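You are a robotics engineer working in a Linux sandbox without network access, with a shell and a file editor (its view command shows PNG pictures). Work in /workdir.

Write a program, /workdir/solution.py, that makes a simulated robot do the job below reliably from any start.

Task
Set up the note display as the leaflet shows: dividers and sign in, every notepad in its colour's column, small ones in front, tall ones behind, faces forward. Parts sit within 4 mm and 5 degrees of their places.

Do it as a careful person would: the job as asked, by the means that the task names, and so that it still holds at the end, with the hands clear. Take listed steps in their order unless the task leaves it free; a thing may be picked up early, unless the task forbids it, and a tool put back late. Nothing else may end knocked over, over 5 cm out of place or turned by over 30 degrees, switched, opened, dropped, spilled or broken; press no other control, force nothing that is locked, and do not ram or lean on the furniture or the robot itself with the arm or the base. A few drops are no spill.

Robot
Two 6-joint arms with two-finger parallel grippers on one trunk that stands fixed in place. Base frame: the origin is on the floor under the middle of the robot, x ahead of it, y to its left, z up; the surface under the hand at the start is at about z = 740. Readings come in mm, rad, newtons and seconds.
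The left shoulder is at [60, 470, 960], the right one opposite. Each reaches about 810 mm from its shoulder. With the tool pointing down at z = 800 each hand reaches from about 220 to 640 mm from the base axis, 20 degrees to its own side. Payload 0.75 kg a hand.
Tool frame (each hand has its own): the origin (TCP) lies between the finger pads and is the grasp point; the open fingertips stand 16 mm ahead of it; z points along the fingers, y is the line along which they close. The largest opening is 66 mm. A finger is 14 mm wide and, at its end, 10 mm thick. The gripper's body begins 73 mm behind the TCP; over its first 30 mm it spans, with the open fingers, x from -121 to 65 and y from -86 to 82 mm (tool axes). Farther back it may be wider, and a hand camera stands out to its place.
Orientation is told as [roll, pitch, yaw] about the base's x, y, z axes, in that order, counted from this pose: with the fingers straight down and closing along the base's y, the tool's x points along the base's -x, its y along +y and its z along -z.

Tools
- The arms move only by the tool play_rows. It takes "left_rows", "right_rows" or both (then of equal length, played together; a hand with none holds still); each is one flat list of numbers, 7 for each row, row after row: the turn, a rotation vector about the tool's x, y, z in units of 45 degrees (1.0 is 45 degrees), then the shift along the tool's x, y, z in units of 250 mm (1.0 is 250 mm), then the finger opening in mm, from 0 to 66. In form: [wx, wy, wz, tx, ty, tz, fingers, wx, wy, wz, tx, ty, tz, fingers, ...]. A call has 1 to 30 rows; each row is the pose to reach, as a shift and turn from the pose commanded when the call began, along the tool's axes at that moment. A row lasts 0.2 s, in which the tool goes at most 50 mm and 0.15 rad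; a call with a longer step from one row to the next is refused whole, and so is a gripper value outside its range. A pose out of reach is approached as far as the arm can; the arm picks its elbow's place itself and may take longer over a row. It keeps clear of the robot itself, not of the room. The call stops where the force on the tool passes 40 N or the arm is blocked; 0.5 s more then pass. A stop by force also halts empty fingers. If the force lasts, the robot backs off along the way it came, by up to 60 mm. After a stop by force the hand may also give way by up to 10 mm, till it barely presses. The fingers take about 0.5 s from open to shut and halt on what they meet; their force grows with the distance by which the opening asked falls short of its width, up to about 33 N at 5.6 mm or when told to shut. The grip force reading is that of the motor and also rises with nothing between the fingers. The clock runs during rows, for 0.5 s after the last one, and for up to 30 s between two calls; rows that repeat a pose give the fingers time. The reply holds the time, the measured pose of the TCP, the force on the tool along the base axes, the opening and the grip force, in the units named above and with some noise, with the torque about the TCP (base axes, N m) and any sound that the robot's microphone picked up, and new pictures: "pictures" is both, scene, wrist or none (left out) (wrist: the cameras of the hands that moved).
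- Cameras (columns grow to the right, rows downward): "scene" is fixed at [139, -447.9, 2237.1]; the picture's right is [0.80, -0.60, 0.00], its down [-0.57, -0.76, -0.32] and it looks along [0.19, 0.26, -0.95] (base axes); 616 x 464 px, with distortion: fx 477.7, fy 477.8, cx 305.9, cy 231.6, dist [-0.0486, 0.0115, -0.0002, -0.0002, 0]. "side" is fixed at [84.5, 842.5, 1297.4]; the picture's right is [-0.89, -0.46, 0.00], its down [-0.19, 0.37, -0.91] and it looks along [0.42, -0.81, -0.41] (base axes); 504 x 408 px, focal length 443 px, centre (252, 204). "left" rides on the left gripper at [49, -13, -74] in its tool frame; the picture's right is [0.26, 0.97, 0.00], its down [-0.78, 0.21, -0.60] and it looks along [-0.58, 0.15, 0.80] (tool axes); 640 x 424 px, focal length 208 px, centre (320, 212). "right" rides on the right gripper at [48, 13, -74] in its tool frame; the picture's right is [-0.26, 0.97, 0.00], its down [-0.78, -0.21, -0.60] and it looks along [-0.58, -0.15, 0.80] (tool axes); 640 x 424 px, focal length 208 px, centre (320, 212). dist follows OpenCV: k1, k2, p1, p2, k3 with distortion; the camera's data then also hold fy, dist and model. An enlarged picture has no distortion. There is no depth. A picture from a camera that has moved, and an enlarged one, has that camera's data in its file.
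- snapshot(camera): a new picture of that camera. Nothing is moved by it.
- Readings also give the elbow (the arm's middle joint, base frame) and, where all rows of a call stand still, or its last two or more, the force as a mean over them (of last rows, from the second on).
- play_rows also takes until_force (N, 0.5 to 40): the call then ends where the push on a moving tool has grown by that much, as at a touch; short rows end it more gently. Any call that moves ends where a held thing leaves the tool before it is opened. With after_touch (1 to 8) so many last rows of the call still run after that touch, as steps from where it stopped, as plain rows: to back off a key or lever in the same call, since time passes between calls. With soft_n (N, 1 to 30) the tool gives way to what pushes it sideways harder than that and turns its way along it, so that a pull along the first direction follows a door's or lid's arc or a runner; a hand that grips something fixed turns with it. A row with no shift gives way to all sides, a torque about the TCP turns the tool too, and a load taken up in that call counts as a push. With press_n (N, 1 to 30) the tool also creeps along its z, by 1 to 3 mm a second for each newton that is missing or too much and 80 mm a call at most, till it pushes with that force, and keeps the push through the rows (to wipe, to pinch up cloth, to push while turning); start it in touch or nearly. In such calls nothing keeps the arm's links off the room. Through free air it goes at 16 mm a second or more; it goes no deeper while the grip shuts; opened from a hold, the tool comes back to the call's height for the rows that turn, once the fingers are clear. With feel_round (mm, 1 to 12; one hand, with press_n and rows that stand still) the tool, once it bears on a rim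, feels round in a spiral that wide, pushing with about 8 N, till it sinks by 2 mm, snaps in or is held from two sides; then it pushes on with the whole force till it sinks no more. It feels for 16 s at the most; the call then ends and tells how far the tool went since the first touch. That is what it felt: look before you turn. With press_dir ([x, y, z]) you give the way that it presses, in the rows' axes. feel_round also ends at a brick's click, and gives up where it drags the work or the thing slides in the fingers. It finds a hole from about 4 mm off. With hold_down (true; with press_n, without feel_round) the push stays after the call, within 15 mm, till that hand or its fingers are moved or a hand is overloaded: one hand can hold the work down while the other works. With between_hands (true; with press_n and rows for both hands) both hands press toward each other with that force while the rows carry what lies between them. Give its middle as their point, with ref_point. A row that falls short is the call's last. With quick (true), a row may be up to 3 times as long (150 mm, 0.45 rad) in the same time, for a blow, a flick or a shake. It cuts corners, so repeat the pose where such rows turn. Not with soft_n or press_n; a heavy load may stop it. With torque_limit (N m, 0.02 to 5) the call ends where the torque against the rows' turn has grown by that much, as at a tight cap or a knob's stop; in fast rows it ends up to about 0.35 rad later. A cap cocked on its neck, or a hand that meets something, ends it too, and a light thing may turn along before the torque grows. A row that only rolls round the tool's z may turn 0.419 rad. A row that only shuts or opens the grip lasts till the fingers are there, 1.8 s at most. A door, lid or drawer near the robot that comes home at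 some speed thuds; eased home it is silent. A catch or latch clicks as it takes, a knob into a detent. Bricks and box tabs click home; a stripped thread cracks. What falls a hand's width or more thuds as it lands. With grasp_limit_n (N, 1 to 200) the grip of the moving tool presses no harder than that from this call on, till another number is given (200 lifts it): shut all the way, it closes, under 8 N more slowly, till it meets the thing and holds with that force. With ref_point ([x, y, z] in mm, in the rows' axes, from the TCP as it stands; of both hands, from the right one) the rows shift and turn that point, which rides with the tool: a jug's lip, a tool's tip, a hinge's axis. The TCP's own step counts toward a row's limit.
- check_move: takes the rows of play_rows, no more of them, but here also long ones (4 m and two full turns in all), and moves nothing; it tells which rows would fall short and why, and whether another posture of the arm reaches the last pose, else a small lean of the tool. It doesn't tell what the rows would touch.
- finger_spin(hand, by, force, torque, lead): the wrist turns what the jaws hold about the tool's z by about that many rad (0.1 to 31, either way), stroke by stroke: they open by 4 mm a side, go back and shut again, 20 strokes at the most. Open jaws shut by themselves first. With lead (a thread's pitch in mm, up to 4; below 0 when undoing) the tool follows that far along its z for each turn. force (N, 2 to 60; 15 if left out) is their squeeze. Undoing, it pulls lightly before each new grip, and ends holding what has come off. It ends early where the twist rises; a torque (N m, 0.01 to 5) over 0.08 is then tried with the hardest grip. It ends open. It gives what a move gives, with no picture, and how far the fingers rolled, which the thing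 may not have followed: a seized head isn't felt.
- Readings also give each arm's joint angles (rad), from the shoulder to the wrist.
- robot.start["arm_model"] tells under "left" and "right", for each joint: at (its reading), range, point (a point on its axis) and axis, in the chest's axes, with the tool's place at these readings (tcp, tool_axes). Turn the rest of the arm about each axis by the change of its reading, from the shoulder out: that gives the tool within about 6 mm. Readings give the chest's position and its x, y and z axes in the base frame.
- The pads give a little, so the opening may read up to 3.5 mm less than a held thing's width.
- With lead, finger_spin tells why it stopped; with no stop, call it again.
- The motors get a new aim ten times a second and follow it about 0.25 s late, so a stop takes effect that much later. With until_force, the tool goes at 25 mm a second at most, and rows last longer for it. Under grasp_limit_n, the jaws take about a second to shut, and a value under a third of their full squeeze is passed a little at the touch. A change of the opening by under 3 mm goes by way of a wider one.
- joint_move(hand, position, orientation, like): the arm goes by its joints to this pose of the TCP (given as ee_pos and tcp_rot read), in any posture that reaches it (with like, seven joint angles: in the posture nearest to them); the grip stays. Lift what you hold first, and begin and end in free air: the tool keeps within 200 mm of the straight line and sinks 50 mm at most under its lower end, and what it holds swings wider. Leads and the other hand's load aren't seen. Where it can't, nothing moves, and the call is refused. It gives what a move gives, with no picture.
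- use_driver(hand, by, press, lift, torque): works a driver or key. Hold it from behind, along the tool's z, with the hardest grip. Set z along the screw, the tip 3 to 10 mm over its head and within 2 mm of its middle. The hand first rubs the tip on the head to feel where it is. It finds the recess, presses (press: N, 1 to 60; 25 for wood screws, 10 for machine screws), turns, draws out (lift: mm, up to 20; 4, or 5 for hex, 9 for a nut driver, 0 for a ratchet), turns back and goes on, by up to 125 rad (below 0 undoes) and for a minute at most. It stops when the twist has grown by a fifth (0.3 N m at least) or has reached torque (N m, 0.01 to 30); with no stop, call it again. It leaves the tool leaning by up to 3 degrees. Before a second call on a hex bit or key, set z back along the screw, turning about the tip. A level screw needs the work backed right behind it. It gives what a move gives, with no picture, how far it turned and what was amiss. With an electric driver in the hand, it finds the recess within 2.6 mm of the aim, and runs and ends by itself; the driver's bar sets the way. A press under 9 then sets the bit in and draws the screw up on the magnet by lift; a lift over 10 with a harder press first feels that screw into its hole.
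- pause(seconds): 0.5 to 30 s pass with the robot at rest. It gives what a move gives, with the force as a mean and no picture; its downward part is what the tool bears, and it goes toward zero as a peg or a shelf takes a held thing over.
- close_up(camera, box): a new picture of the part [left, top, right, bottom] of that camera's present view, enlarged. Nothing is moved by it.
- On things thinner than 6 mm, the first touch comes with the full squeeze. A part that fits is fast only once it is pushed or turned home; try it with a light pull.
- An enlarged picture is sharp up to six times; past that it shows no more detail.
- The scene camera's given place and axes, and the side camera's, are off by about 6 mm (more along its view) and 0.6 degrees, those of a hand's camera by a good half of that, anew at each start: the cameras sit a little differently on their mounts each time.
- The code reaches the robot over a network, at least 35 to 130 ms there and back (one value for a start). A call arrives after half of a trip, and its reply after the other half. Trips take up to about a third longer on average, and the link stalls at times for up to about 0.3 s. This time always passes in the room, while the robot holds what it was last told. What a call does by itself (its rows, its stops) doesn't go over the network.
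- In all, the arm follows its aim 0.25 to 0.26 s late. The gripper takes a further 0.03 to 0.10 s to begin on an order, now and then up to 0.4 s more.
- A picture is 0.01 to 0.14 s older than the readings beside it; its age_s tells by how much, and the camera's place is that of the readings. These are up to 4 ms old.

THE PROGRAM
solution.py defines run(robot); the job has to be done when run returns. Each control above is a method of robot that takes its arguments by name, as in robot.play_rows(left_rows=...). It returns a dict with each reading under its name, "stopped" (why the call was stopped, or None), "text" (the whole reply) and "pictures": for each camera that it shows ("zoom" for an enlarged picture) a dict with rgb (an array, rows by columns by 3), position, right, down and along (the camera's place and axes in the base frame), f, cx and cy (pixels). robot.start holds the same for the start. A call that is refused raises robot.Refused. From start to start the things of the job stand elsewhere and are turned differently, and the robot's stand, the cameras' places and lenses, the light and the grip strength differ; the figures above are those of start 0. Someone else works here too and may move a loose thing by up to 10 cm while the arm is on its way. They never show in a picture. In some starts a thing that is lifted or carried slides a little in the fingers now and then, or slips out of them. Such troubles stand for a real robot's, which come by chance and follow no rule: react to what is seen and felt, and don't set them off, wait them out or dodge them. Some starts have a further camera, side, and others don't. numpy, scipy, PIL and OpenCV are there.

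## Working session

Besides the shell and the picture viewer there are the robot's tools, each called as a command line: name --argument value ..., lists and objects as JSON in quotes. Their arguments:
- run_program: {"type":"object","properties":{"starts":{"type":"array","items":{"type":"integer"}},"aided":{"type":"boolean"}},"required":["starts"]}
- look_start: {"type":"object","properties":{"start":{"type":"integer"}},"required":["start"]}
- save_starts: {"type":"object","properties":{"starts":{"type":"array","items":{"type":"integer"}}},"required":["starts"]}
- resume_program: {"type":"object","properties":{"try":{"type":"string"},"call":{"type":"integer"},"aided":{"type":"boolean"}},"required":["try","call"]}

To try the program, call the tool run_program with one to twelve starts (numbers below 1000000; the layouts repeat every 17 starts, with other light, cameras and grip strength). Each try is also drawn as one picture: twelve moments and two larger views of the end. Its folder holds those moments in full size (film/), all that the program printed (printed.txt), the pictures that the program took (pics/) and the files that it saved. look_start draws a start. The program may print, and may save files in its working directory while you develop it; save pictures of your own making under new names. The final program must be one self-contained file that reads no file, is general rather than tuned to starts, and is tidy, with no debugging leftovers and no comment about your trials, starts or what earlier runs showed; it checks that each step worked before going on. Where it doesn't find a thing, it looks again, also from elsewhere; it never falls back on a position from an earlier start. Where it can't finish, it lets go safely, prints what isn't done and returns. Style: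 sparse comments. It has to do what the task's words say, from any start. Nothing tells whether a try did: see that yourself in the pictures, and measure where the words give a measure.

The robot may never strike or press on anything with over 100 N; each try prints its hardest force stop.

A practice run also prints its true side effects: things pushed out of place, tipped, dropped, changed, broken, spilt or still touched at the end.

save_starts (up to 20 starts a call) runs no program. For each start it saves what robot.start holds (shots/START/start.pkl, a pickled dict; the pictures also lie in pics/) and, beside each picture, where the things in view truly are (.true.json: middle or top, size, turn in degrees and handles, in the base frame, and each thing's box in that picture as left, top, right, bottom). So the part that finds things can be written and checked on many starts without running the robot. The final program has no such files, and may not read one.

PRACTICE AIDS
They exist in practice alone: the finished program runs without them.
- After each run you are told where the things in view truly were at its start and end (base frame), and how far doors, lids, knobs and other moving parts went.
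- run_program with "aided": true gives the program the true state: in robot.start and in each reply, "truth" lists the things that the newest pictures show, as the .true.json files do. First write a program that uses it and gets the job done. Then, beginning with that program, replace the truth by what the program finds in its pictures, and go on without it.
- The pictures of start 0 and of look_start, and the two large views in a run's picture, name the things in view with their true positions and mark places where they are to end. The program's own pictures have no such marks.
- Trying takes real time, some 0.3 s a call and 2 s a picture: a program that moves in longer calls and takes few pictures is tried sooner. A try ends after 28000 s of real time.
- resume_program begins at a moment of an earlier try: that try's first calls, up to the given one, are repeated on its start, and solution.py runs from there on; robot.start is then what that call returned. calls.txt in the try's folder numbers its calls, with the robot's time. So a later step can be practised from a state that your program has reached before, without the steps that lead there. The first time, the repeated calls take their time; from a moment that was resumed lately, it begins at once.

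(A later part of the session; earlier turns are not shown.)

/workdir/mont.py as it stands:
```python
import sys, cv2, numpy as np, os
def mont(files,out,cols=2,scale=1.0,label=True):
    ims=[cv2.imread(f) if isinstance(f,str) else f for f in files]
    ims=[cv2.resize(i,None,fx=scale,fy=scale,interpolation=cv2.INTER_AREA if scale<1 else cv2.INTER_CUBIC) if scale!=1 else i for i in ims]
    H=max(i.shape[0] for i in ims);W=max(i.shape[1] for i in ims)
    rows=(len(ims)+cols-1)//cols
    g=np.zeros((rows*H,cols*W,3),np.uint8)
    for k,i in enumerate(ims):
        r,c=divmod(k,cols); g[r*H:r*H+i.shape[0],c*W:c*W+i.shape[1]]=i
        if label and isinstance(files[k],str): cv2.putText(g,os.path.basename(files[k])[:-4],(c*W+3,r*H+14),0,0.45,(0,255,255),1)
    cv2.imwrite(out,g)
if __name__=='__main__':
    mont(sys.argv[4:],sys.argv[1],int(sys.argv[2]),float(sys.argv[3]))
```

View /workdir/runs/050_start850021/film/08_221s.png

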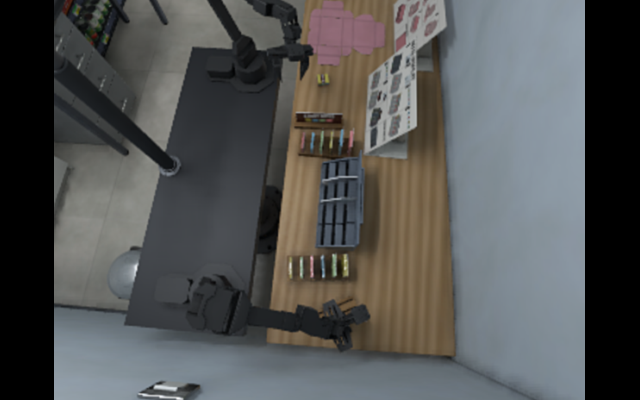

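```bash
cd /workdir; sed -n 195,215p runs/049_start73/calls.txt; cat rl.py; cat dev.py | head -60; grep -E "PLAN|look right|settled|CLOSED|clear|RACKS" runs/050_start73/trace.txt | grep -A8 -E "PLAN|RACKS" | cut -c1-190
```

```text
195 208.3 s snapshot
196 208.5 s close_up
197 213.6 s play_rows
198 217.3 s play_rows
199 217.5 s snapshot
200 217.7 s snapshot
201 218.0 s close_up
202 224.8 s play_rows
203 224.9 s snapshot
204 225.2 s snapshot
205 225.4 s close_up
206 239.4 s play_rows
207 243.7 s play_rows
208 243.8 s snapshot
209 243.9 s close_up
210 244.2 s close_up
211 244.4 s close_up
212 256.6 s play_rows
213 256.7 s snapshot
214 257.0 s snapshot
215 257.2 s close_up
"""replays the two-arm looks at held parts; compares with the logged result"""
from rp import *
import sys
from multiprocessing import Pool
import rp
rp.overlay=lambda *a,**k:0
rp.trace=lambda *a:None
rp.remember=lambda *a:None
def one(st):
    r=Run(sys.argv[1],st); out=[]
    for i,x in enumerate(r.states):
        if len({c for k,c in x['views']})<2 or not any(x['held']): continue
        w,views,free=r.get(i,'before'); wa,_,_=r.get(i)
        holder=next(a for a in w.arms if a.held); part=holder.held
        if free[-1][0] is not part or views[0].camera is not holder.camera: continue
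        if part.kind!='sign' and (i%5 or st==48) or st==48 and x['shot']>328: continue
        arms=[holder,w.other(holder)]
        for a,(n,L) in zip(arms,free):
            vs=[v for v in views if v.camera is a.camera]
            a.view=lambda p=None,vs=vs: vs[p is not None]; a.doubt=lambda L=L:L; a.learn=lambda L:None
        T0=part.T; t=time.process_time()
        fit=w.look(arms,part,free[-1][1],lambda:0)
        pa=wa.parts[w.parts.index(part)]; M=shift(*part.middle)
        out.append((st,x['shot'],part.kind,round(fit.share([part],arms[1].camera),2),round(fit.weaker_share(part,arms[1].camera),2),deg(inv(pa.world()@M)@part.world()@M).round(1),(deg(inv(T0@M)@part.T@M).round(1),round(fit.share([n for n in w.things() if n is not part],holder.camera),2)),time.process_time()-t))
    return out
with Pool(2) as p: R=sum(p.map(one,[int(s) for s in sys.argv[2:]]),[])
for kind in ('divider','tall','square','small','sign'):
    v=np.array([r[5] for r in R if r[2]==kind and r[0]!=48]); 
    if len(v): print(kind,len(v),np.abs(v).mean(0).round(2),np.abs(v).max(0), np.mean([r[7] for r in R if r[2]==kind]).round(1))
for r in [r for r in R if r[3]<.68 or r[4]<.55 or np.abs(r[5][3:]).max()>1.2 or r[6][1]<.52][:25]: print(*r[:6],*r[6])
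import sys; sys.path.insert(0,"/workdir")
import json,pickle,glob,os,sys,time
for f in ('a_geom','b_model_param','c_vision'): exec(open(f'/workdir/src/{f}.py').read())
from mont import mont
def load(path):
    c=json.load(open(path[:-4]+'.json')); c['rgb']=cv2.imread(path)[:,:,::-1]; return c
def campose(c):
    R=np.array([c['right'],c['down'],c['along']]).T; u,_,v=np.linalg.svd(R); return pose(u@v,c['position'])
def draw(view,bodies,sc=2,only=None,gamma=.7,spacing=4):
    im=(255*(np.clip(view.image[:,:,::-1],0,255)/255)**gamma).astype(np.uint8); im=cv2.resize(im,None,fx=sc,fy=sc,interpolation=cv2.INTER_CUBIC)
    m=Marks(view,bodies,spacing,only)
    if len(m.px):
        o,w=m.edges(3); ok=((np.abs(o)<1.2)&(w>.1)).any(1)
        for p,k in zip(m.px,ok): cv2.circle(im,tuple(int(v) for v in np.round(((p+.5)*sc-.5)*16)),14,(0,255,0) if k else (0,0,255),-1,cv2.LINE_AA,4)
    return im
def truth(start):
    th={}
    for f in glob.glob(f'/workdir/shots/{start%17}/pics/*.true.json'):
        for t in json.load(open(f))['things']: th[(t['name'],tuple(t['centre']))]=t
    th=list(th.values()); pads=[t for t in th if 'pad' in t['name']]; out={}
    for n,sel in(('L',[t for t in pads if t['centre'][1]>-100]),('R',[t for t in pads if t['centre'][1]<-100])):
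        p=np.array(sorted(t['centre'] for t in sel)); d=p[-1]-p[0]; out[n]=shift(*p.mean(0)[:2],740)@turn(z=np.degrees(np.arctan2(d[1],d[0])))
    dv=[t for t in th if 'div' in t['name']]; out['V']=shift(*np.mean([t['centre'] for t in dv],0)[:2],740)@turn(z=dv[0]['yaw'])
    s=[t for t in th if 'sign' in t['name']][0]; out['S']=shift(*s['centre'][:2],740)@turn(z=s['yaw']+90)
    return out
def world(S,tr,D):
    B={}; B['D']=Node(D,None,S['display'])
    for n,cols in(('L','pink blue green yellow blue pink'),('R','yellow green pink blue green yellow')):
        B[n]=Node(tr[n],None,S['rack'])
        for i,c in enumerate(cols.split()):
            B[n+str(i)]=Node(shift(-100+40*i,0,6),B[n],S[('small','square','tall')[i//2]]); B[n+str(i)].colour=c
    B['V']=Node(tr['V'],None,S['drack'])
    for i in range(3): B['V%d'%i]=Node(shift(-30+30*i,0,6),B['V'],S['divider'])
    B['S']=Node(tr['S'],None,S['srack']); B['S0']=Node(shift(0,0,6),B['S'],S['sign'])
    return B
R0=np.diag([-1.,1,-1])
def toolpose(r,h): return pose(Rotation.from_euler('xyz',r[h+'_tcp_rot']).as_matrix()@R0,r[h+'_ee_pos'])
def start(i): return pickle.load(open(f'/workdir/shots/{i%17}/start.pkl','rb'))
def hand(S,T,M,op):
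    tool=Node(T); cam=Node(M.copy(),tool); fs=[Node(shift(0,k*op/2,0),tool,S['finger%d'%k]) for k in(-1,1)]
    return tool,cam,fs
def ba(G,groups,keys,reaches,sig=3.):
    # groups: list of (views[(view,bodies)], free)
    G=dict(G); g0=np.array([G[k] for k in keys],float); g=g0.copy()
    fits=[Fit([],[],free) for vs,free in groups]
    Sd=[lite({**G,k:G[k]+1}) for k in keys]; S00=lite(G)
    for reach in reaches:
        S=shapes(G)
        dS={}
        for n,s in S.items():
            off=np.cumsum([0]+[len(q.points) for q in s.solids])[s.owner]; i,j,t=s.source.T; i=i.astype(int)+off; j=j.astype(int)+off
            P=np.vstack([q.points for q in s.solids]); dP=np.stack([d[n]-S00[n] for d in Sd],1)
            dS[n]=(dP,i,j,t); s.name=n
        data=[]
        for (vs,free),f in zip(groups,fits):
            JJ=[];oo=[];ww=[];nn=[]
            for v,bodies in vs:
                for b in bodies: b.shape=S[b.shape.name]
                m=Marks(v,bodies,5.)
                if not len(m.px): continue
RACKS [0.0, 0.0, 0.9, 382.4, 131.6, 740.0] [0.0, 0.0, 2.7, 400.9, -399.0, 740.0] [-0.0, -0.0, -98.7, 444.5, -564.9, 740.0] [0.0, 0.0, 91.3, 386.6, 240.8, 740.0]
PLAN divider 1.14 |r tilt 25 lean 0 roll -1 th 4.8 at [0, 8, 77] [0.0, 1.5]
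  clear 30
  look right 0.81 [0.9, 2.5, -0.3, 9.3, -2.0, 1.6] [((0.76), [0.0, 0.2, 0.2, -0.3, 0.0, 0.0], 'T[-0.3, -0.2, 0.0]')] 9
  look right 0.79 [-0.1, 0.0, -0.1, 0.3, 0.4, 0.1] [((0.74), [0.0, -0.1, 0.1, 0.1, -0.0, 0.0], 'T[-0.3, -0.3, 0.1]')] 10
  settled 0 [-0.0, -0.1, 0.0, -0.1, 0.3, 0.8]
  settled 1 [0.1, -0.0, 0.0, 0.7, -0.8, 0.0]
CLOSED divider 4.3 33.1 [0.2, 0.0, -0.0, 0.6, 0.3, 0.0]
  look right 0.79 [0.1, 0.3, 0.1, -0.6, 0.1, -0.1] [((0.69), [-0.0, -0.2, 0.1, 0.3, -0.1, -0.2], 'T[0.5, -0.1, -0.1]')] 11
  settled 0 [-0.4, -0.4, 0.3, 0.7, -0.4, 1.1]
--
PLAN divider 1.38 |r tilt 25 lean 0 roll -1 th 4.8 at [0, 8, 77] [0.0, 1.5]
  clear 30
  look right 0.76 [0.1, 0.0, 0.1, 0.5, 0.0, 0.4] [((0.77), [0.0, 0.2, 0.1, -0.2, 0.1, 0.1], 'T[0.4, 0.5, 0.1]')] 28
  settled 0 [0.1, -0.0, -0.5, 0.6, 1.0, -0.4]
  settled 1 [0.1, -0.2, -0.1, 0.5, 0.4, 0.6]
CLOSED divider 4.1 32.5 [-0.1, 0.1, -0.2, 1.2, 0.2, 1.0]
  look right 0.77 [-0.0, -0.0, -0.1, -2.2, -0.2, -1.0] [((0.74), [-0.1, -0.2, 0.1, 0.3, -0.1, -0.4], 'T[1.5, -0.4, 1.1]')] 29
  settled 1 [0.1, -0.4, -0.1, -1.0, 0.5, -1.1]
  settled 0 [-0.0, 0.1, -0.1, -1.1, 0.0, -0.3]
--
PLAN divider 0.63 |r tilt 15 lean 0 roll -1 th 4.8 at [0, 8, 77] [0.0, 1.5]
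  clear 30
  look right 0.65 [-0.2, 0.1, 0.4, 1.0, -0.6, -0.8] [((0.79), [0.0, 0.5, -0.0, -0.1, -0.1, -0.0], 'T[-0.4, 0.1, -0.0]')] 48
  settled 0 [0.2, 0.1, 0.2, 0.0, -0.9, 0.3]
  settled 1 [-0.0, -0.1, -0.1, 0.1, -0.4, 0.2]
CLOSED divider 4.3 33.0 [-0.3, 0.1, 0.0, 0.7, 0.2, 0.8]
  look right 0.63 [-0.0, 0.1, -0.1, -0.2, 0.2, -0.4] [((0.72), [0.0, -0.3, 0.5, 0.4, 0.0, 0.0], 'T[-0.5, 0.4, -0.5]')] 49
  settled 2 [0.0, 0.1, 0.6, -0.7, -0.3, -4.1]
  settled 0 [-0.1, -0.0, 0.1, 0.0, -0.5, -0.1]
```

```bash
cd /workdir; cat src/c_vision.py
```

```text
# ---------------------------------------------------------------- pictures

PAINT = {
    'wood': (150, 115, 75), 'rack': (105, 72, 38), 'case': (105, 113, 125), 'floor': (42, 40, 38),
    'hole': (40, 27, 15), 'white': (205, 203, 198), 'finger': (35, 35, 35), 'print': (60, 32, 26),
    'yellow': (190, 180, 75), 'blue': (115, 170, 195), 'green': (145, 190, 125), 'pink': (215, 125, 130),
}
CHROMA = np.eye(3) - 1 / 3


class View:
    """A picture and the frame of the camera that took it."""

    def __init__(self, picture, camera):
        self.camera, self.f = camera, float(picture['f'])
        self.centre = np.array([picture['cx'], picture['cy']]) - .5
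        rgb = np.ascontiguousarray(picture['rgb'][:, :, :3])
        if picture.get('dist') is not None:
            K = np.array([[self.f, 0, self.centre[0]], [0, self.f, self.centre[1]], [0, 0, 1]])
            rgb = cv2.undistort(rgb, K, np.array(picture['dist'], float))
        self.size = np.array(rgb.shape[1::-1])
        self.image = cv2.GaussianBlur(rgb.astype(np.float32), (0, 0), .7)
        self._gaps, self.hiders = None, []
        self.n = TRUTH.get('pics', 0) - 1  # dev

    def freeze(self, arms):
        """Keeps the camera and the arms as they are now, so that the view holds after they have moved."""
        self.camera = Node(self.camera.world())
        self.hiders = [Node(node.world(), None, node.shape) for arm in arms for node in arm.bodies]
        return self

    def project(self, local):
        return local[..., :2] / np.maximum(local[..., 2:], 1e-3) * self.f + self.centre

    def pixel(self, points):
        return self.project(apply(inv(self.camera.world()), points))

    def rays(self, px):
        return np.c_[(px - self.centre) / self.f, np.ones(len(px))] @ self.camera.world()[:3, :3].T

    def inside(self, px, margin=3):
        return ((px > margin) & (px < self.size - 1 - margin)).all(-1)

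    def colours(self, px):
        grid = px.reshape(len(px), -1, 2).astype(np.float32)
        got = cv2.remap(self.image, grid[..., 0], grid[..., 1], cv2.INTER_LINEAR, borderMode=cv2.BORDER_REPLICATE)
        return got.reshape(px.shape[:-1] + (3,))

    def gaps(self):
        """For 16 directions of rising brightness, and 8 without sign, the distance to the next such edge."""
        if self._gaps is None:
            soft = np.log(cv2.GaussianBlur(self.image, (0, 0), .7) + 15)
            gx, gy = (cv2.Sobel(soft, cv2.CV_32F, *d) / 8 for d in ((1, 0), (0, 1)))
            dx, dy = gx[..., 0], gy[..., 0]
            for k in (1, 2):
                steeper = gx[..., k] ** 2 + gy[..., k] ** 2 > dx ** 2 + dy ** 2
                dx, dy = np.where(steeper, gx[..., k], dx), np.where(steeper, gy[..., k], dy)
            y, x = np.nonzero(cv2.Canny((dx * 4000).astype(np.int16), (dy * 4000).astype(np.int16), 50, 100, L2gradient=True))
            dx, dy = dx[y, x], dy[y, x]
            angle = np.arctan2(dy, dx) + np.pi * (dx * gx[y, x].sum(1) + dy * gy[y, x].sum(1) < 0)
            self._gaps = np.full((24, self.size[1] + 2, self.size[0] + 2), 255, np.uint8)
            for k in range(16):
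                blank, like = np.ones(soft.shape[:2], np.uint8), np.cos(angle - k * np.pi / 8) > .945
                blank[y[like], x[like]] = 0
                distance = np.minimum(cv2.distanceTransform(blank, cv2.DIST_L2, 3), 64)
                self._gaps[k, 1:-1, 1:-1] = cv2.convertScaleAbs(distance, alpha=4, beta=-.4)
            self._gaps[16:] = np.minimum(self._gaps[:8], self._gaps[8:16])
        return self._gaps


def close_view(robot, name, wide, points, least=.2):
    """An enlarged picture of the part of a view that holds these points."""
    px = wide.pixel(points)
    lo, hi = np.clip(px.min(0), 0, wide.size), np.clip(px.max(0), 0, wide.size)
    half = wide.size * np.clip(((hi - lo) / wide.size).max(), least, 1) / 2
    middle = np.clip((lo + hi) / 2, half, wide.size - half)
    reply = robot.close_up(camera=name, box=np.round(np.r_[middle - half, middle + half]).astype(int).tolist())
    return View(reply['pictures']['zoom'], wide.camera)


def cast(origin, rays, bodies):
    """Where rays first meet the bodies: distance in ray lengths, body, solid and the face's normal."""
    n = len(rays)
    depth, body, solid, normal = np.full(n, np.inf), np.full(n, -1), np.zeros(n, int), np.tile(UP, (n, 1))
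    frames, middles, halves = bounds(bodies)
    middles -= origin
    along = middles @ (rays / norm(rays, axis=1, keepdims=True)).T
    passing = np.maximum(along, 0) ** 2 >= ((middles ** 2).sum(1) - (halves ** 2).sum(1))[:, None]
    for b in np.flatnonzero(passing.any(1)):
        W, shape, near = frames[b], bodies[b].shape, np.flatnonzero(passing[b])
        o, d = (origin - W[:3, 3]) @ W[:3, :3], W[:3, :3].T @ rays[near].T + 1e-12
        t0, t1 = (shape.lo - o)[:, None] / d, (shape.hi - o)[:, None] / d
        within = np.maximum(np.minimum(t0, t1).max(0), 0) <= np.maximum(t0, t1).min(0)
        if not within.any():
            continue
        near, planes = near[within], shape.planes
        slope = planes[..., :3] @ d[:, within] + 3e-14
        t = -(planes[..., :3] @ o + planes[..., 3])[..., None] / slope
        entering = np.where(slope < 0, t, -np.inf)
        enter = entering.max(1)
        enter[(enter > np.where(slope > 0, t, np.inf).min(1)) | (enter < 0)] = np.inf
        closer = np.flatnonzero(enter.min(0) < depth[near])
        k, hit = enter[:, closer].argmin(0), near[closer]
        depth[hit], body[hit], solid[hit] = enter[k, closer], b, k
        normal[hit] = planes[k, entering[k, :, closer].argmax(1), :3] @ W[:3, :3].T
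    return depth, body, solid, normal


def stuff_at(bodies, body, solid):
    names = [node.colour if s.stuff == 'paper' else s.stuff for node in bodies for s in node.shape.solids] + [None]
    starts = np.cumsum([0] + [len(node.shape.solids) for node in bodies])
    return np.array(names, dtype='U8')[starts[body] + solid]


class Marks:
    """The points on the bodies' edges that a view should show, and the change of colour expected across each."""

    def __init__(self, view, bodies, spacing=5., only=None):
        self.view, self.bodies = view, bodies + view.hiders
        bodies, C = self.bodies, view.camera.world()
        eye, found = C[:3, 3], []
        for b, node in enumerate(bodies):
            if only is not None and node not in only:
                continue
            s, M = node.shape, inv(C) @ node.world()
            local, ray = apply(M, s.at), s.at - inv(M)[:3, 3]
            px = view.project(local)
            length = norm(view.project(local + s.step @ M[:3, :3].T) - px, axis=1)
            ok = (s.drawn & (local[:, 2] > 15) & view.inside(px, 6) & (length * local[:, 2] > .25 * view.f)
                  & (np.minimum((ray * s.side_a).sum(1), (ray * s.side_b).sum(1)) < 0))
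            i = np.flatnonzero(ok)
            i = i[np.diff(np.floor(np.cumsum(np.r_[spacing / 2, length[i]]) / spacing)) > 0]
            found.append(np.c_[np.full(len(i), b), s.owner[i], s.at[i], s.step[i]])
        found = np.vstack(found)
        self.body, self.solid = found[:, 0].astype(int), found[:, 1].astype(int)
        self.at, self.step = found[:, 2:5], found[:, 5:]
        self.update()
        rays = view.rays(self.px)
        self.keep((cast(eye, rays, bodies)[0] - self.depth) * norm(rays, axis=1) > -.6)
        rays = view.rays(np.vstack([self.px - 1.5 * self.normal, self.px + 1.5 * self.normal]))
        depth, body, solid, normal = cast(eye, rays, bodies)
        stuff = stuff_at(bodies, body, solid)
        ground = eye + rays * ((TABLE - eye[2]) / np.minimum(rays[:, 2], -1e-6))[:, None]
        stuff[(body < 0) & (norm(ground - np.tile(self.world, (2, 1)), axis=1) < 110)] = 'wood'
        names, which = np.unique(stuff, return_inverse=True)
        shade = .3 * (np.clip(normal[:, 2:], -.5, 1) - 1)
        paint = np.log([PAINT.get(n, (np.nan,) * 3) for n in names]).reshape(-1, 3)[which] + shade
        (sa, sb), (na, nb), (pa, pb), (da, db) = (np.split(a, 2) for a in (stuff, normal, paint, depth))
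        own = stuff_at(bodies, self.body, self.solid)
        flat = (sa == sb) & ((na * nb).sum(1) > .9)
        hidden = (sa == 'mask') | (sb == 'mask') | (((sa == 'finger') | (sb == 'finger')) & (own != 'finger'))
        self.change = np.nan_to_num(pb - pa)
        self.change[(sa == sb) & (np.abs(na[:, 2] - nb[:, 2]) < .5)] = 0
        self.change[sa == 'finger'], self.change[sb == 'finger'] = 1, -1
        self.keep(~hidden & ~(flat & (np.abs(np.minimum(da, 1e5) - np.minimum(db, 1e5)) < 8))
                  & ~((sa == 'finger') & (sb == 'finger')))

    def keep(self, which):
        for name in ('body', 'solid', 'at', 'step', 'world', 'depth', 'px', 'normal', 'change'):
            if hasattr(self, name):
                setattr(self, name, getattr(self, name)[which])

    def update(self):
        W = np.array([node.world() for node in self.bodies])[self.body]
        self.world = np.einsum('nij,nj->ni', W[:, :3, :3], self.at) + W[:, :3, 3]
        local = apply(inv(self.view.camera.world()), self.world)
        self.depth, self.px = local[:, 2], self.view.project(local)
        along = self.view.pixel(self.world + .1 * np.einsum('nij,nj->ni', W[:, :3, :3], self.step)) - self.px
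        self.normal = along[:, ::-1] * [-1, 1] / norm(along, axis=1, keepdims=True)

    def kinds(self):
        """Which of the view's maps of gaps each point belongs to."""
        bright = self.change.mean(1)
        turned = np.arctan2(self.normal[:, 1], self.normal[:, 0]) + np.pi * (bright < 0)
        kind = np.round(turned / (np.pi / 8)).astype(int) % 16
        return np.where(np.abs(bright) > .25, kind, 16 + kind % 8)

    def motion(self, free):
        """How far each point moves in the picture for each free way of the frames."""
        view, columns = self.view, []
        C = view.camera.world()
        for node, L in free:
            W = node.world()
            sign = np.array([b.under(node) for b in self.bodies], float)[self.body] - view.camera.under(node)
            w, v = (W[:3, :3] @ L[:3]).T, (W[:3, :3] @ L[3:]).T
            columns.append((np.cross(w[None], (self.world - W[:3, 3])[:, None]) + v) * sign[:, None, None])
        d = np.concatenate(columns, 1) @ C[:3, :3]
        return (view.f * d[..., :2] - (self.px - view.centre)[:, None] * d[..., 2:]) / self.depth[:, None, None]

    def edges(self, reach):
        """The edges that cross each point's normal: their offsets and how well they suit."""
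        s = np.arange(-reach - 3, reach + 3.1, .5)
        line = self.px[:, None] + s[:, None] * self.normal[:, None]
        along = self.normal[:, None, ::-1] * [1, -1]
        strip = sum(self.view.colours(line + a * along) for a in (-2, -1, 0, 1, 2)) / 5
        slope = norm(strip[:, 2:] - strip[:, :-2], axis=2)
        a, b, c = slope[:, 2:-4], slope[:, 3:-3], slope[:, 4:-2]
        offset = s[4:-4] + .25 * np.clip((c - a) / np.maximum(2 * b - a - c, 1e-6), -1, 1)
        change = np.log((strip[:, 7:-1] + 10) / (strip[:, 1:-7] + 10))
        strength = b / (strip[:, 4:-4].mean(2) + 15)
        weight = np.where((b >= a) & (b > c) & (strength > .015), strength / (strength + .06), 0)
        scale = CHROMA + .6 / 3
        seen, meant = change @ scale, (self.change @ scale)[:, None]
        size = norm(meant, axis=2)
        agree = (seen * meant).sum(2) / (norm(seen, axis=2) * size + 1e-9)
        weight *= np.where(size > .05, np.clip(.55 + .7 * agree, .05, 1), .7) * self.view.inside(line[:, 4:-4], 2)
        best = np.argsort(-weight, 1)[:, :5]
        return np.take_along_axis(offset, best, 1), np.take_along_axis(weight, best, 1)


class Fit:
    """Moves free frames, each with its spread, till the bodies' edges lie on those of the views."""

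    def __init__(self, views, bodies, free, only=None):
        self.views, self.bodies, self.free, self.only = views, bodies, free, only
        self.rest = [node.T.copy() for node, L in free]
        self.cuts = np.cumsum([0] + [L.shape[1] for node, L in free])
        self.d = np.zeros(self.cuts[-1])
        self.score, self.hits = 0., []
        self.cov = np.eye(len(self.d))

    def set(self, d):
        self.d = d
        for (node, L), T, a, b in zip(self.free, self.rest, self.cuts, self.cuts[1:]):
            node.T = T @ twist(L @ d[a:b])

    def marks(self, spacing):
        found = [Marks(view, self.bodies, spacing, self.only) for view in self.views]
        return [m for m in found if len(m.px)]

    def guesses(self, count=4, tries=6000, spacing=9., width=1.3):
        """The best few values of the free frames by distance to edges of like direction, with their scores."""
        marks = self.marks(spacing)
        if not marks:
            return []
        rng = np.random.default_rng(0)
        parts = []
        for m in marks:
            m.keep(rng.permutation(len(m.px))[:350])
            parts.append((m, m.motion(self.free), m.kinds()))
        J = np.concatenate([j for m, j, kind in parts])
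        gain, axes = np.linalg.eigh(np.einsum('nki,nli->kl', J, J) / len(J))
        gain = np.sqrt(np.maximum(gain, 1e-9))

        def rate(D, radius):
            table = np.exp(-.5 * (np.arange(256) / 4 / radius) ** 2).astype(np.float32)
            total = 0
            for m, j, kind in parts:
                gaps = m.view.gaps()
                x, y = (np.clip(m.px[:, i] + 1.5 + (D - self.d) @ j[..., i].T, 0, m.view.size[i] + 1).astype(np.int32)
                        for i in (0, 1))
                total = total + table[gaps[kind, y, x]].sum(1)
            return total / len(J) - .002 * (D ** 2).sum(1)

        radius = np.clip(gain.max() / 5, 1.5, 5)
        D = self.d + rng.normal(size=(tries, len(gain))) * width * np.minimum(1, gain / radius) @ axes.T
        while True:
            order = np.argsort(-rate(D, radius))[:600]
            kept = []
            for d in D[order]:
                if all(norm((d - k) @ axes * gain) > 2.2 * radius for k in kept):
                    kept.append(d)
                    if len(kept) == 3 * count:
                        break
            if radius < 1.3:
                kept = np.array(kept[:count])
                return list(zip(rate(kept, radius), kept))
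            step = np.minimum(.7 * radius / gain, .6)
            D = np.vstack([k + np.vstack([0 * k, rng.normal(size=(200, len(gain))) * step @ axes.T]) for k in kept])
            radius *= .72

    def refine(self, reaches=(6, 3), spacing=5.):
        for reach in reaches:
            marks = self.marks(spacing)
            if not marks:
                self.score, self.hits = 0., []
                return self
            J = np.concatenate([np.einsum('nki,ni->nk', m.motion(self.free), m.normal) for m in marks])
            offset, weight = (np.concatenate(a) for a in zip(*(m.edges(reach) for m in marks)))
            noise = np.concatenate([np.hypot(.6, .2 * m.view.f / m.depth) for m in marks])
            step = np.zeros(len(self.d))
            for wide in np.r_[np.linspace(reach * .45, 0, 7), 0, 0]:
                miss = offset - (J @ step)[:, None]
                sigma = np.hypot(noise, wide)
                like = weight * np.exp(-.5 * (miss / sigma[:, None]) ** 2)
                like /= like.sum(1, keepdims=True) + .12
                w = 1 / (2.5 * sigma) ** 2
                H = J.T @ (J * (w * like.sum(1))[:, None]) + np.eye(len(step))
                step += np.linalg.solve(H, J.T @ (w * (like * miss).sum(1)) - self.d - step)
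            self.set(self.d + step)
        self.cov, self.score = np.linalg.inv(H), like.sum(1).mean()
        self.hits = list(zip(marks, np.split(like.sum(1), np.cumsum([len(m.px) for m in marks]))))
        return self

    def share(self, nodes, camera=None):
        """The share of these bodies' edges that lie on edges of the pictures (of one camera, if given)."""
        wanted = np.array([body in nodes for body in self.bodies])
        hits = np.concatenate([[]] + [hit[wanted[m.body]] for m, hit in self.hits if camera in (None, m.view.camera)])
        return hits.sum() / (len(hits) + 2)

    def weaker_share(self, part, camera):
        """The lesser share of a part's level and of its upright edges: if it has slid along the one kind, those still fit."""
        found, meant = np.full(2, 4.), np.full(2, 8.)
        for m, hit in self.hits:
            if m.view.camera is camera:
                weights = m.step[:, 1:] ** 2 * (m.body == self.bodies.index(part))[:, None]
                found, meant = found + hit @ weights, meant + weights.sum(0)
        return (found / meant).min()

    def search(self, count=3, **options):
        results = []
        for d in [self.d] + [d for rating, d in self.guesses(count, **options)]:
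            self.set(d)
            self.refine((5, 3), 9.)
            results.append((self.score - .002 * self.d @ self.d, self.d))
        self.set(max(results, key=lambda r: r[0])[1])
        return self.refine((4, 3))

    def spread_of(self, node):
        k = [n for n, L in self.free].index(node)
        a, b = self.cuts[k:k + 2]
        return self.free[k][1] @ np.linalg.cholesky(self.cov[a:b, a:b])


def best_fit(views, bodies, part, doubt, starts, carrier=()):
    """The best of the fits of one part from these poses; a frame that carries it may be free as well."""
    rated = []
    for T in starts:
        part.T = T
        fit = Fit(views, bodies, [*carrier, (part, doubt)], [part])
        rated.append((max(fit.guesses(1, 1500) + [(0, None)], key=lambda g: g[0])[0] if len(starts) > 3 else 0, len(rated), fit))
    found = []
    for rating, i, fit in sorted(rated, reverse=True)[:3]:
        fit.set(fit.d)
        found.append((fit.search().share([part]), i, fit))
    fit = max(found)[2]
    fit.set(fit.d)
    return fit


def comb(view, root, bodies, xs, ys, yaws, step=4., count=5):
    """Looks over a patch of the table for a thing that stands on it, puts it there and gives the score."""
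    grid = np.array(list(itertools.product(np.arange(*xs, step), np.arange(*ys, step), [0])), np.float32)
    middle, C, found = grid.mean(0), view.camera.world(), []
    radius = .6 * step * view.f / norm(C[:3, 3] - middle - TABLE * UP)
    table = np.exp(-.5 * (np.arange(256) / 4 / radius) ** 2).astype(np.float32)
    offsets = ((grid - middle) @ C[:3, :3]).astype(np.float32)[:, None]
    for yaw in yaws:
        root.T = shift(middle[0], middle[1], TABLE) @ turn(z=yaw)
        m = Marks(view, bodies, 7.)
        if not len(m.px):
            continue
        m.keep(np.random.default_rng(0).permutation(len(m.px))[:220])
        px = view.project(apply(inv(C), m.world).astype(np.float32) + offsets)
        x, y = (np.clip(px[..., i] + 1.5, 0, view.size[i] + 1).astype(np.int32) for i in (0, 1))
        rating = table[view.gaps()[m.kinds(), y, x]].mean(1)
        found += [(rating[i], *grid[i, :2], yaw) for i in np.argsort(-rating)[:30]]
    kept, results = [], [(0., root.T)]
    for rating, x, y, yaw in sorted(found, reverse=True):
        if len(kept) < count and all(np.hypot(x - a, y - b) + 2 * abs(yaw - c) > 14 for a, b, c in kept):
            kept.append((x, y, yaw))
            root.T = shift(x, y, TABLE) @ turn(z=yaw)
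            results.append((Fit([view], bodies, [(root, spread((.5, .5, 3), 5))]).refine((5, 3, 3)).score, root.T))
    score, root.T = max(results, key=lambda r: r[0])
    return score
```

```bash
cd /workdir; sed -n 160,195p runs/049_start73/calls.txt | tr '\n' ';'; echo; ls runs/049_start73/pics | grep png | sed -n 90,125p | tr '\n' ' '; echo; cat rp.py
```

```text
160 161.4 s snapshot;161 161.6 s close_up;162 161.9 s snapshot;163 162.0 s close_up;164 163.9 s play_rows;165 165.4 s play_rows;166 165.5 s snapshot;167 165.7 s close_up;168 166.0 s snapshot;169 166.2 s close_up;170 168.6 s play_rows;171 170.1 s play_rows;172 170.2 s snapshot;173 170.4 s close_up;174 170.8 s snapshot;175 170.9 s close_up;176 174.8 s play_rows;177 180.6 s play_rows;178 180.7 s snapshot;179 180.9 s close_up;180 183.1 s play_rows;181 186.4 s play_rows;182 191.3 s play_rows;183 191.4 s snapshot;184 191.6 s close_up;185 192.4 s snapshot;186 192.5 s close_up;187 192.7 s close_up;188 192.8 s close_up;189 204.7 s play_rows;190 205.0 s snapshot;191 205.2 s snapshot;192 205.5 s close_up;193 207.9 s play_rows;194 208.1 s snapshot;195 208.3 s snapshot;
1064_zoom.png 1069_right.png 1070_zoom.png 1071_left.png 1072_zoom.png 1077_right.png 1078_zoom.png 1079_left.png 1080_zoom.png 1084_right.png 1085_zoom.png 1086_left.png 1087_zoom.png 1090_right.png 1091_zoom.png 1097_right.png 1098_zoom.png 109_right.png 1102_right.png 1103_zoom.png 1106_left.png 1107_right.png 1108_zoom.png 1109_left.png 110_zoom.png 1110_zoom.png 1112_right.png 1113_zoom.png 1114_left.png 1115_zoom.png 1118_right.png 1119_zoom.png 111_left.png 1120_left.png 1121_zoom.png 1127_right.png 
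"""offline replay of logged looks"""
import sys; sys.path.insert(0,'/workdir')
import json,glob,re
for f in ('a_geom','b_model','c_vision','c_search','d_kin','e_arm','f_world','g_plan','h_job','y_dev'): exec(open(f'/workdir/src/{f}.py').read())
from mont import mont
def load(path):
    c=json.load(open(path[:-4]+'.json')); c['rgb']=cv2.imread(path)[:,:,::-1]; return c
class Run:
    def __init__(s,run,st):
        s.dir=f'/workdir/runs/{run}_start{st}'; s.st=st
        s.states=pickle.load(open(s.dir+'/states.pkl','rb'))
        s.files=sorted((f for f in glob.glob(s.dir+'/pics/*.png') if not os.path.basename(f).startswith('000')),key=lambda f:int(os.path.basename(f).split('_')[0]))
    def index(s,shot): return next(i for i,x in enumerate(s.states) if x['shot']>=shot)
    def get(s,i,which='after'):
        class R: start=pickle.load(open(f'/workdir/shots/{s.st%17}/start.pkl','rb'))
        w=World(R); x=s.states[i]; st=x[which]
        for p in w.parts: p.goal=Node(np.eye(4))
        N=all_nodes(w)
        for n,e in zip(N,st):
            if e is not None: n.T,n.parent,n.colour=e[0].copy(),None if e[1] is None else N[e[1]],e[2]
        for a,h in zip(w.arms,x['held']): a.held=N[h] if h else None
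        views=[View(load(s.files[k]),N[c]) for k,c in x['views']]
        return w,views,[(N[k],L) for k,L in x['free']]
def draw(view,bodies,sc=1,only=None,gamma=.7,spacing=4):
    im=(255*(np.clip(view.image[:,:,::-1],0,255)/255)**gamma).astype(np.uint8); im=cv2.resize(im,None,fx=sc,fy=sc,interpolation=cv2.INTER_CUBIC)
    m=Marks(view,bodies,spacing,only)
    if len(m.px):
        o,w=m.edges(3); ok=((np.abs(o)<1.2)&(w>.1)).any(1)
        for p,k in zip(m.px,ok): cv2.circle(im,tuple(int(v) for v in np.round(((p+.5)*sc-.5)*16)),13,(0,255,0) if k else (0,0,255),-1,cv2.LINE_AA,4)
    return im
```

```bash
cd /workdir; ls runs/049_start73/pics | grep -E "^1[78][0-9]_" | grep png | tr '\n' ' '; python3 mont.py v/a.png 2 1 runs/049_start73/pics/177_right.png runs/049_start73/pics/178_zoom.png 2>/dev/null || python3 mont.py v/a.png 2 1 runs/049_start73/pics/178_right.png runs/049_start73/pics/179_zoom.png
```

```text
170_zoom.png 174_right.png 175_zoom.png 176_left.png 177_zoom.png 183_right.png 184_zoom.png 185_left.png 186_zoom.png 189_right.png [ WARN:0@0.007] global loadsave.cpp:275 findDecoder imread_('runs/049_start73/pics/178_right.png'): can't open/read file: check file path/integrity
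[ WARN:0@0.007] global loadsave.cpp:275 findDecoder imread_('runs/049_start73/pics/179_zoom.png'): can't open/read file: check file path/integrity
Traceback (most recent call last):
  File "/workdir/mont.py", line 13, in <module>
    mont(sys.argv[4:],sys.argv[1],int(sys.argv[2]),float(sys.argv[3]))
    ~~~~^^^^^^^^^^^^^^^^^^^^^^^^^^^^^^^^^^^^^^^^^^^^^^^^^^^^^^^^^^^^^^
  File "/workdir/mont.py", line 5, in mont
    H=max(i.shape[0] for i in ims);W=max(i.shape[1] for i in ims)
  File "/workdir/mont.py", line 5, in <genexpr>
    H=max(i.shape[0] for i in ims);W=max(i.shape[1] for i in ims)
          ^^^^^^^
AttributeError: 'NoneType' object has no attribute 'shape'
```

View /workdir/v/a.png

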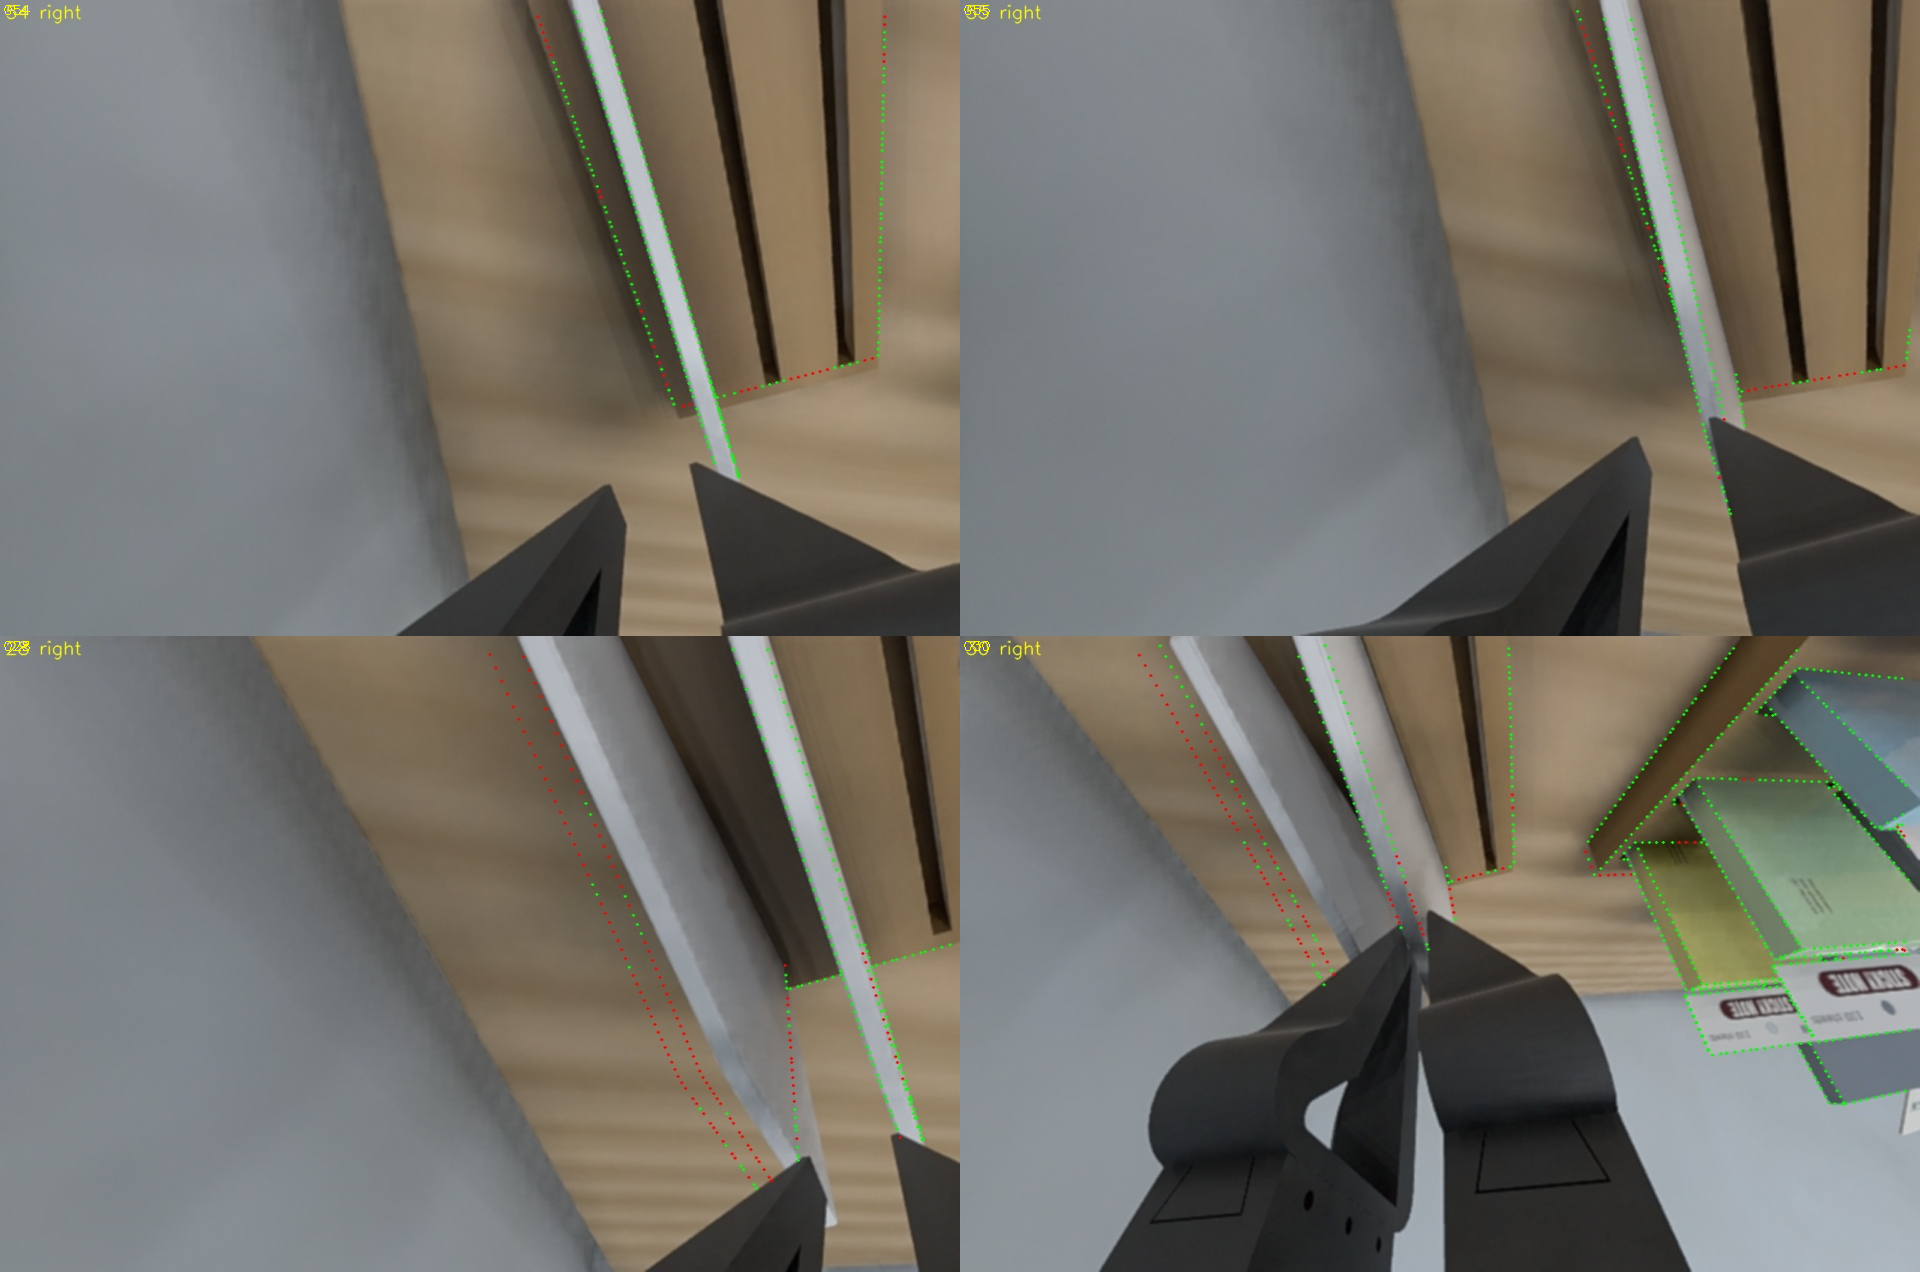

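```bash
cd /workdir; ls runs/049_start73/pics | grep png | sort -n | awk -F_ '$1>150 && $1<215' | tr '\n' ' '
```

```text
153_left.png 154_right.png 155_zoom.png 156_left.png 157_zoom.png 159_right.png 160_zoom.png 161_left.png 162_zoom.png 167_right.png 168_zoom.png 169_left.png 170_zoom.png 174_right.png 175_zoom.png 176_left.png 177_zoom.png 183_right.png 184_zoom.png 185_left.png 186_zoom.png 189_right.png 190_zoom.png 191_left.png 192_zoom.png 196_right.png 197_zoom.png 198_left.png 199_zoom.png 203_right.png 204_zoom.png 209_scene.png 210_zoom.png 211_scene.png 212_zoom.png 213_zoom.png 214_zoom.png 
```

```bash
cd /workdir; python3 mont.py v/a.png 2 1 runs/049_start73/pics/203_right.png runs/049_start73/pics/204_zoom.png runs/049_start73/pics/210_zoom.png runs/050_start73/ov/048.jpg; sed -n 1,3p runs/049_start73/calls.txt; wc -l runs/049_start73/calls.txt
```

```text
1 1.9 s joint_move
2 3.5 s joint_move
3 3.6 s snapshot
1358 runs/049_start73/calls.txt
```

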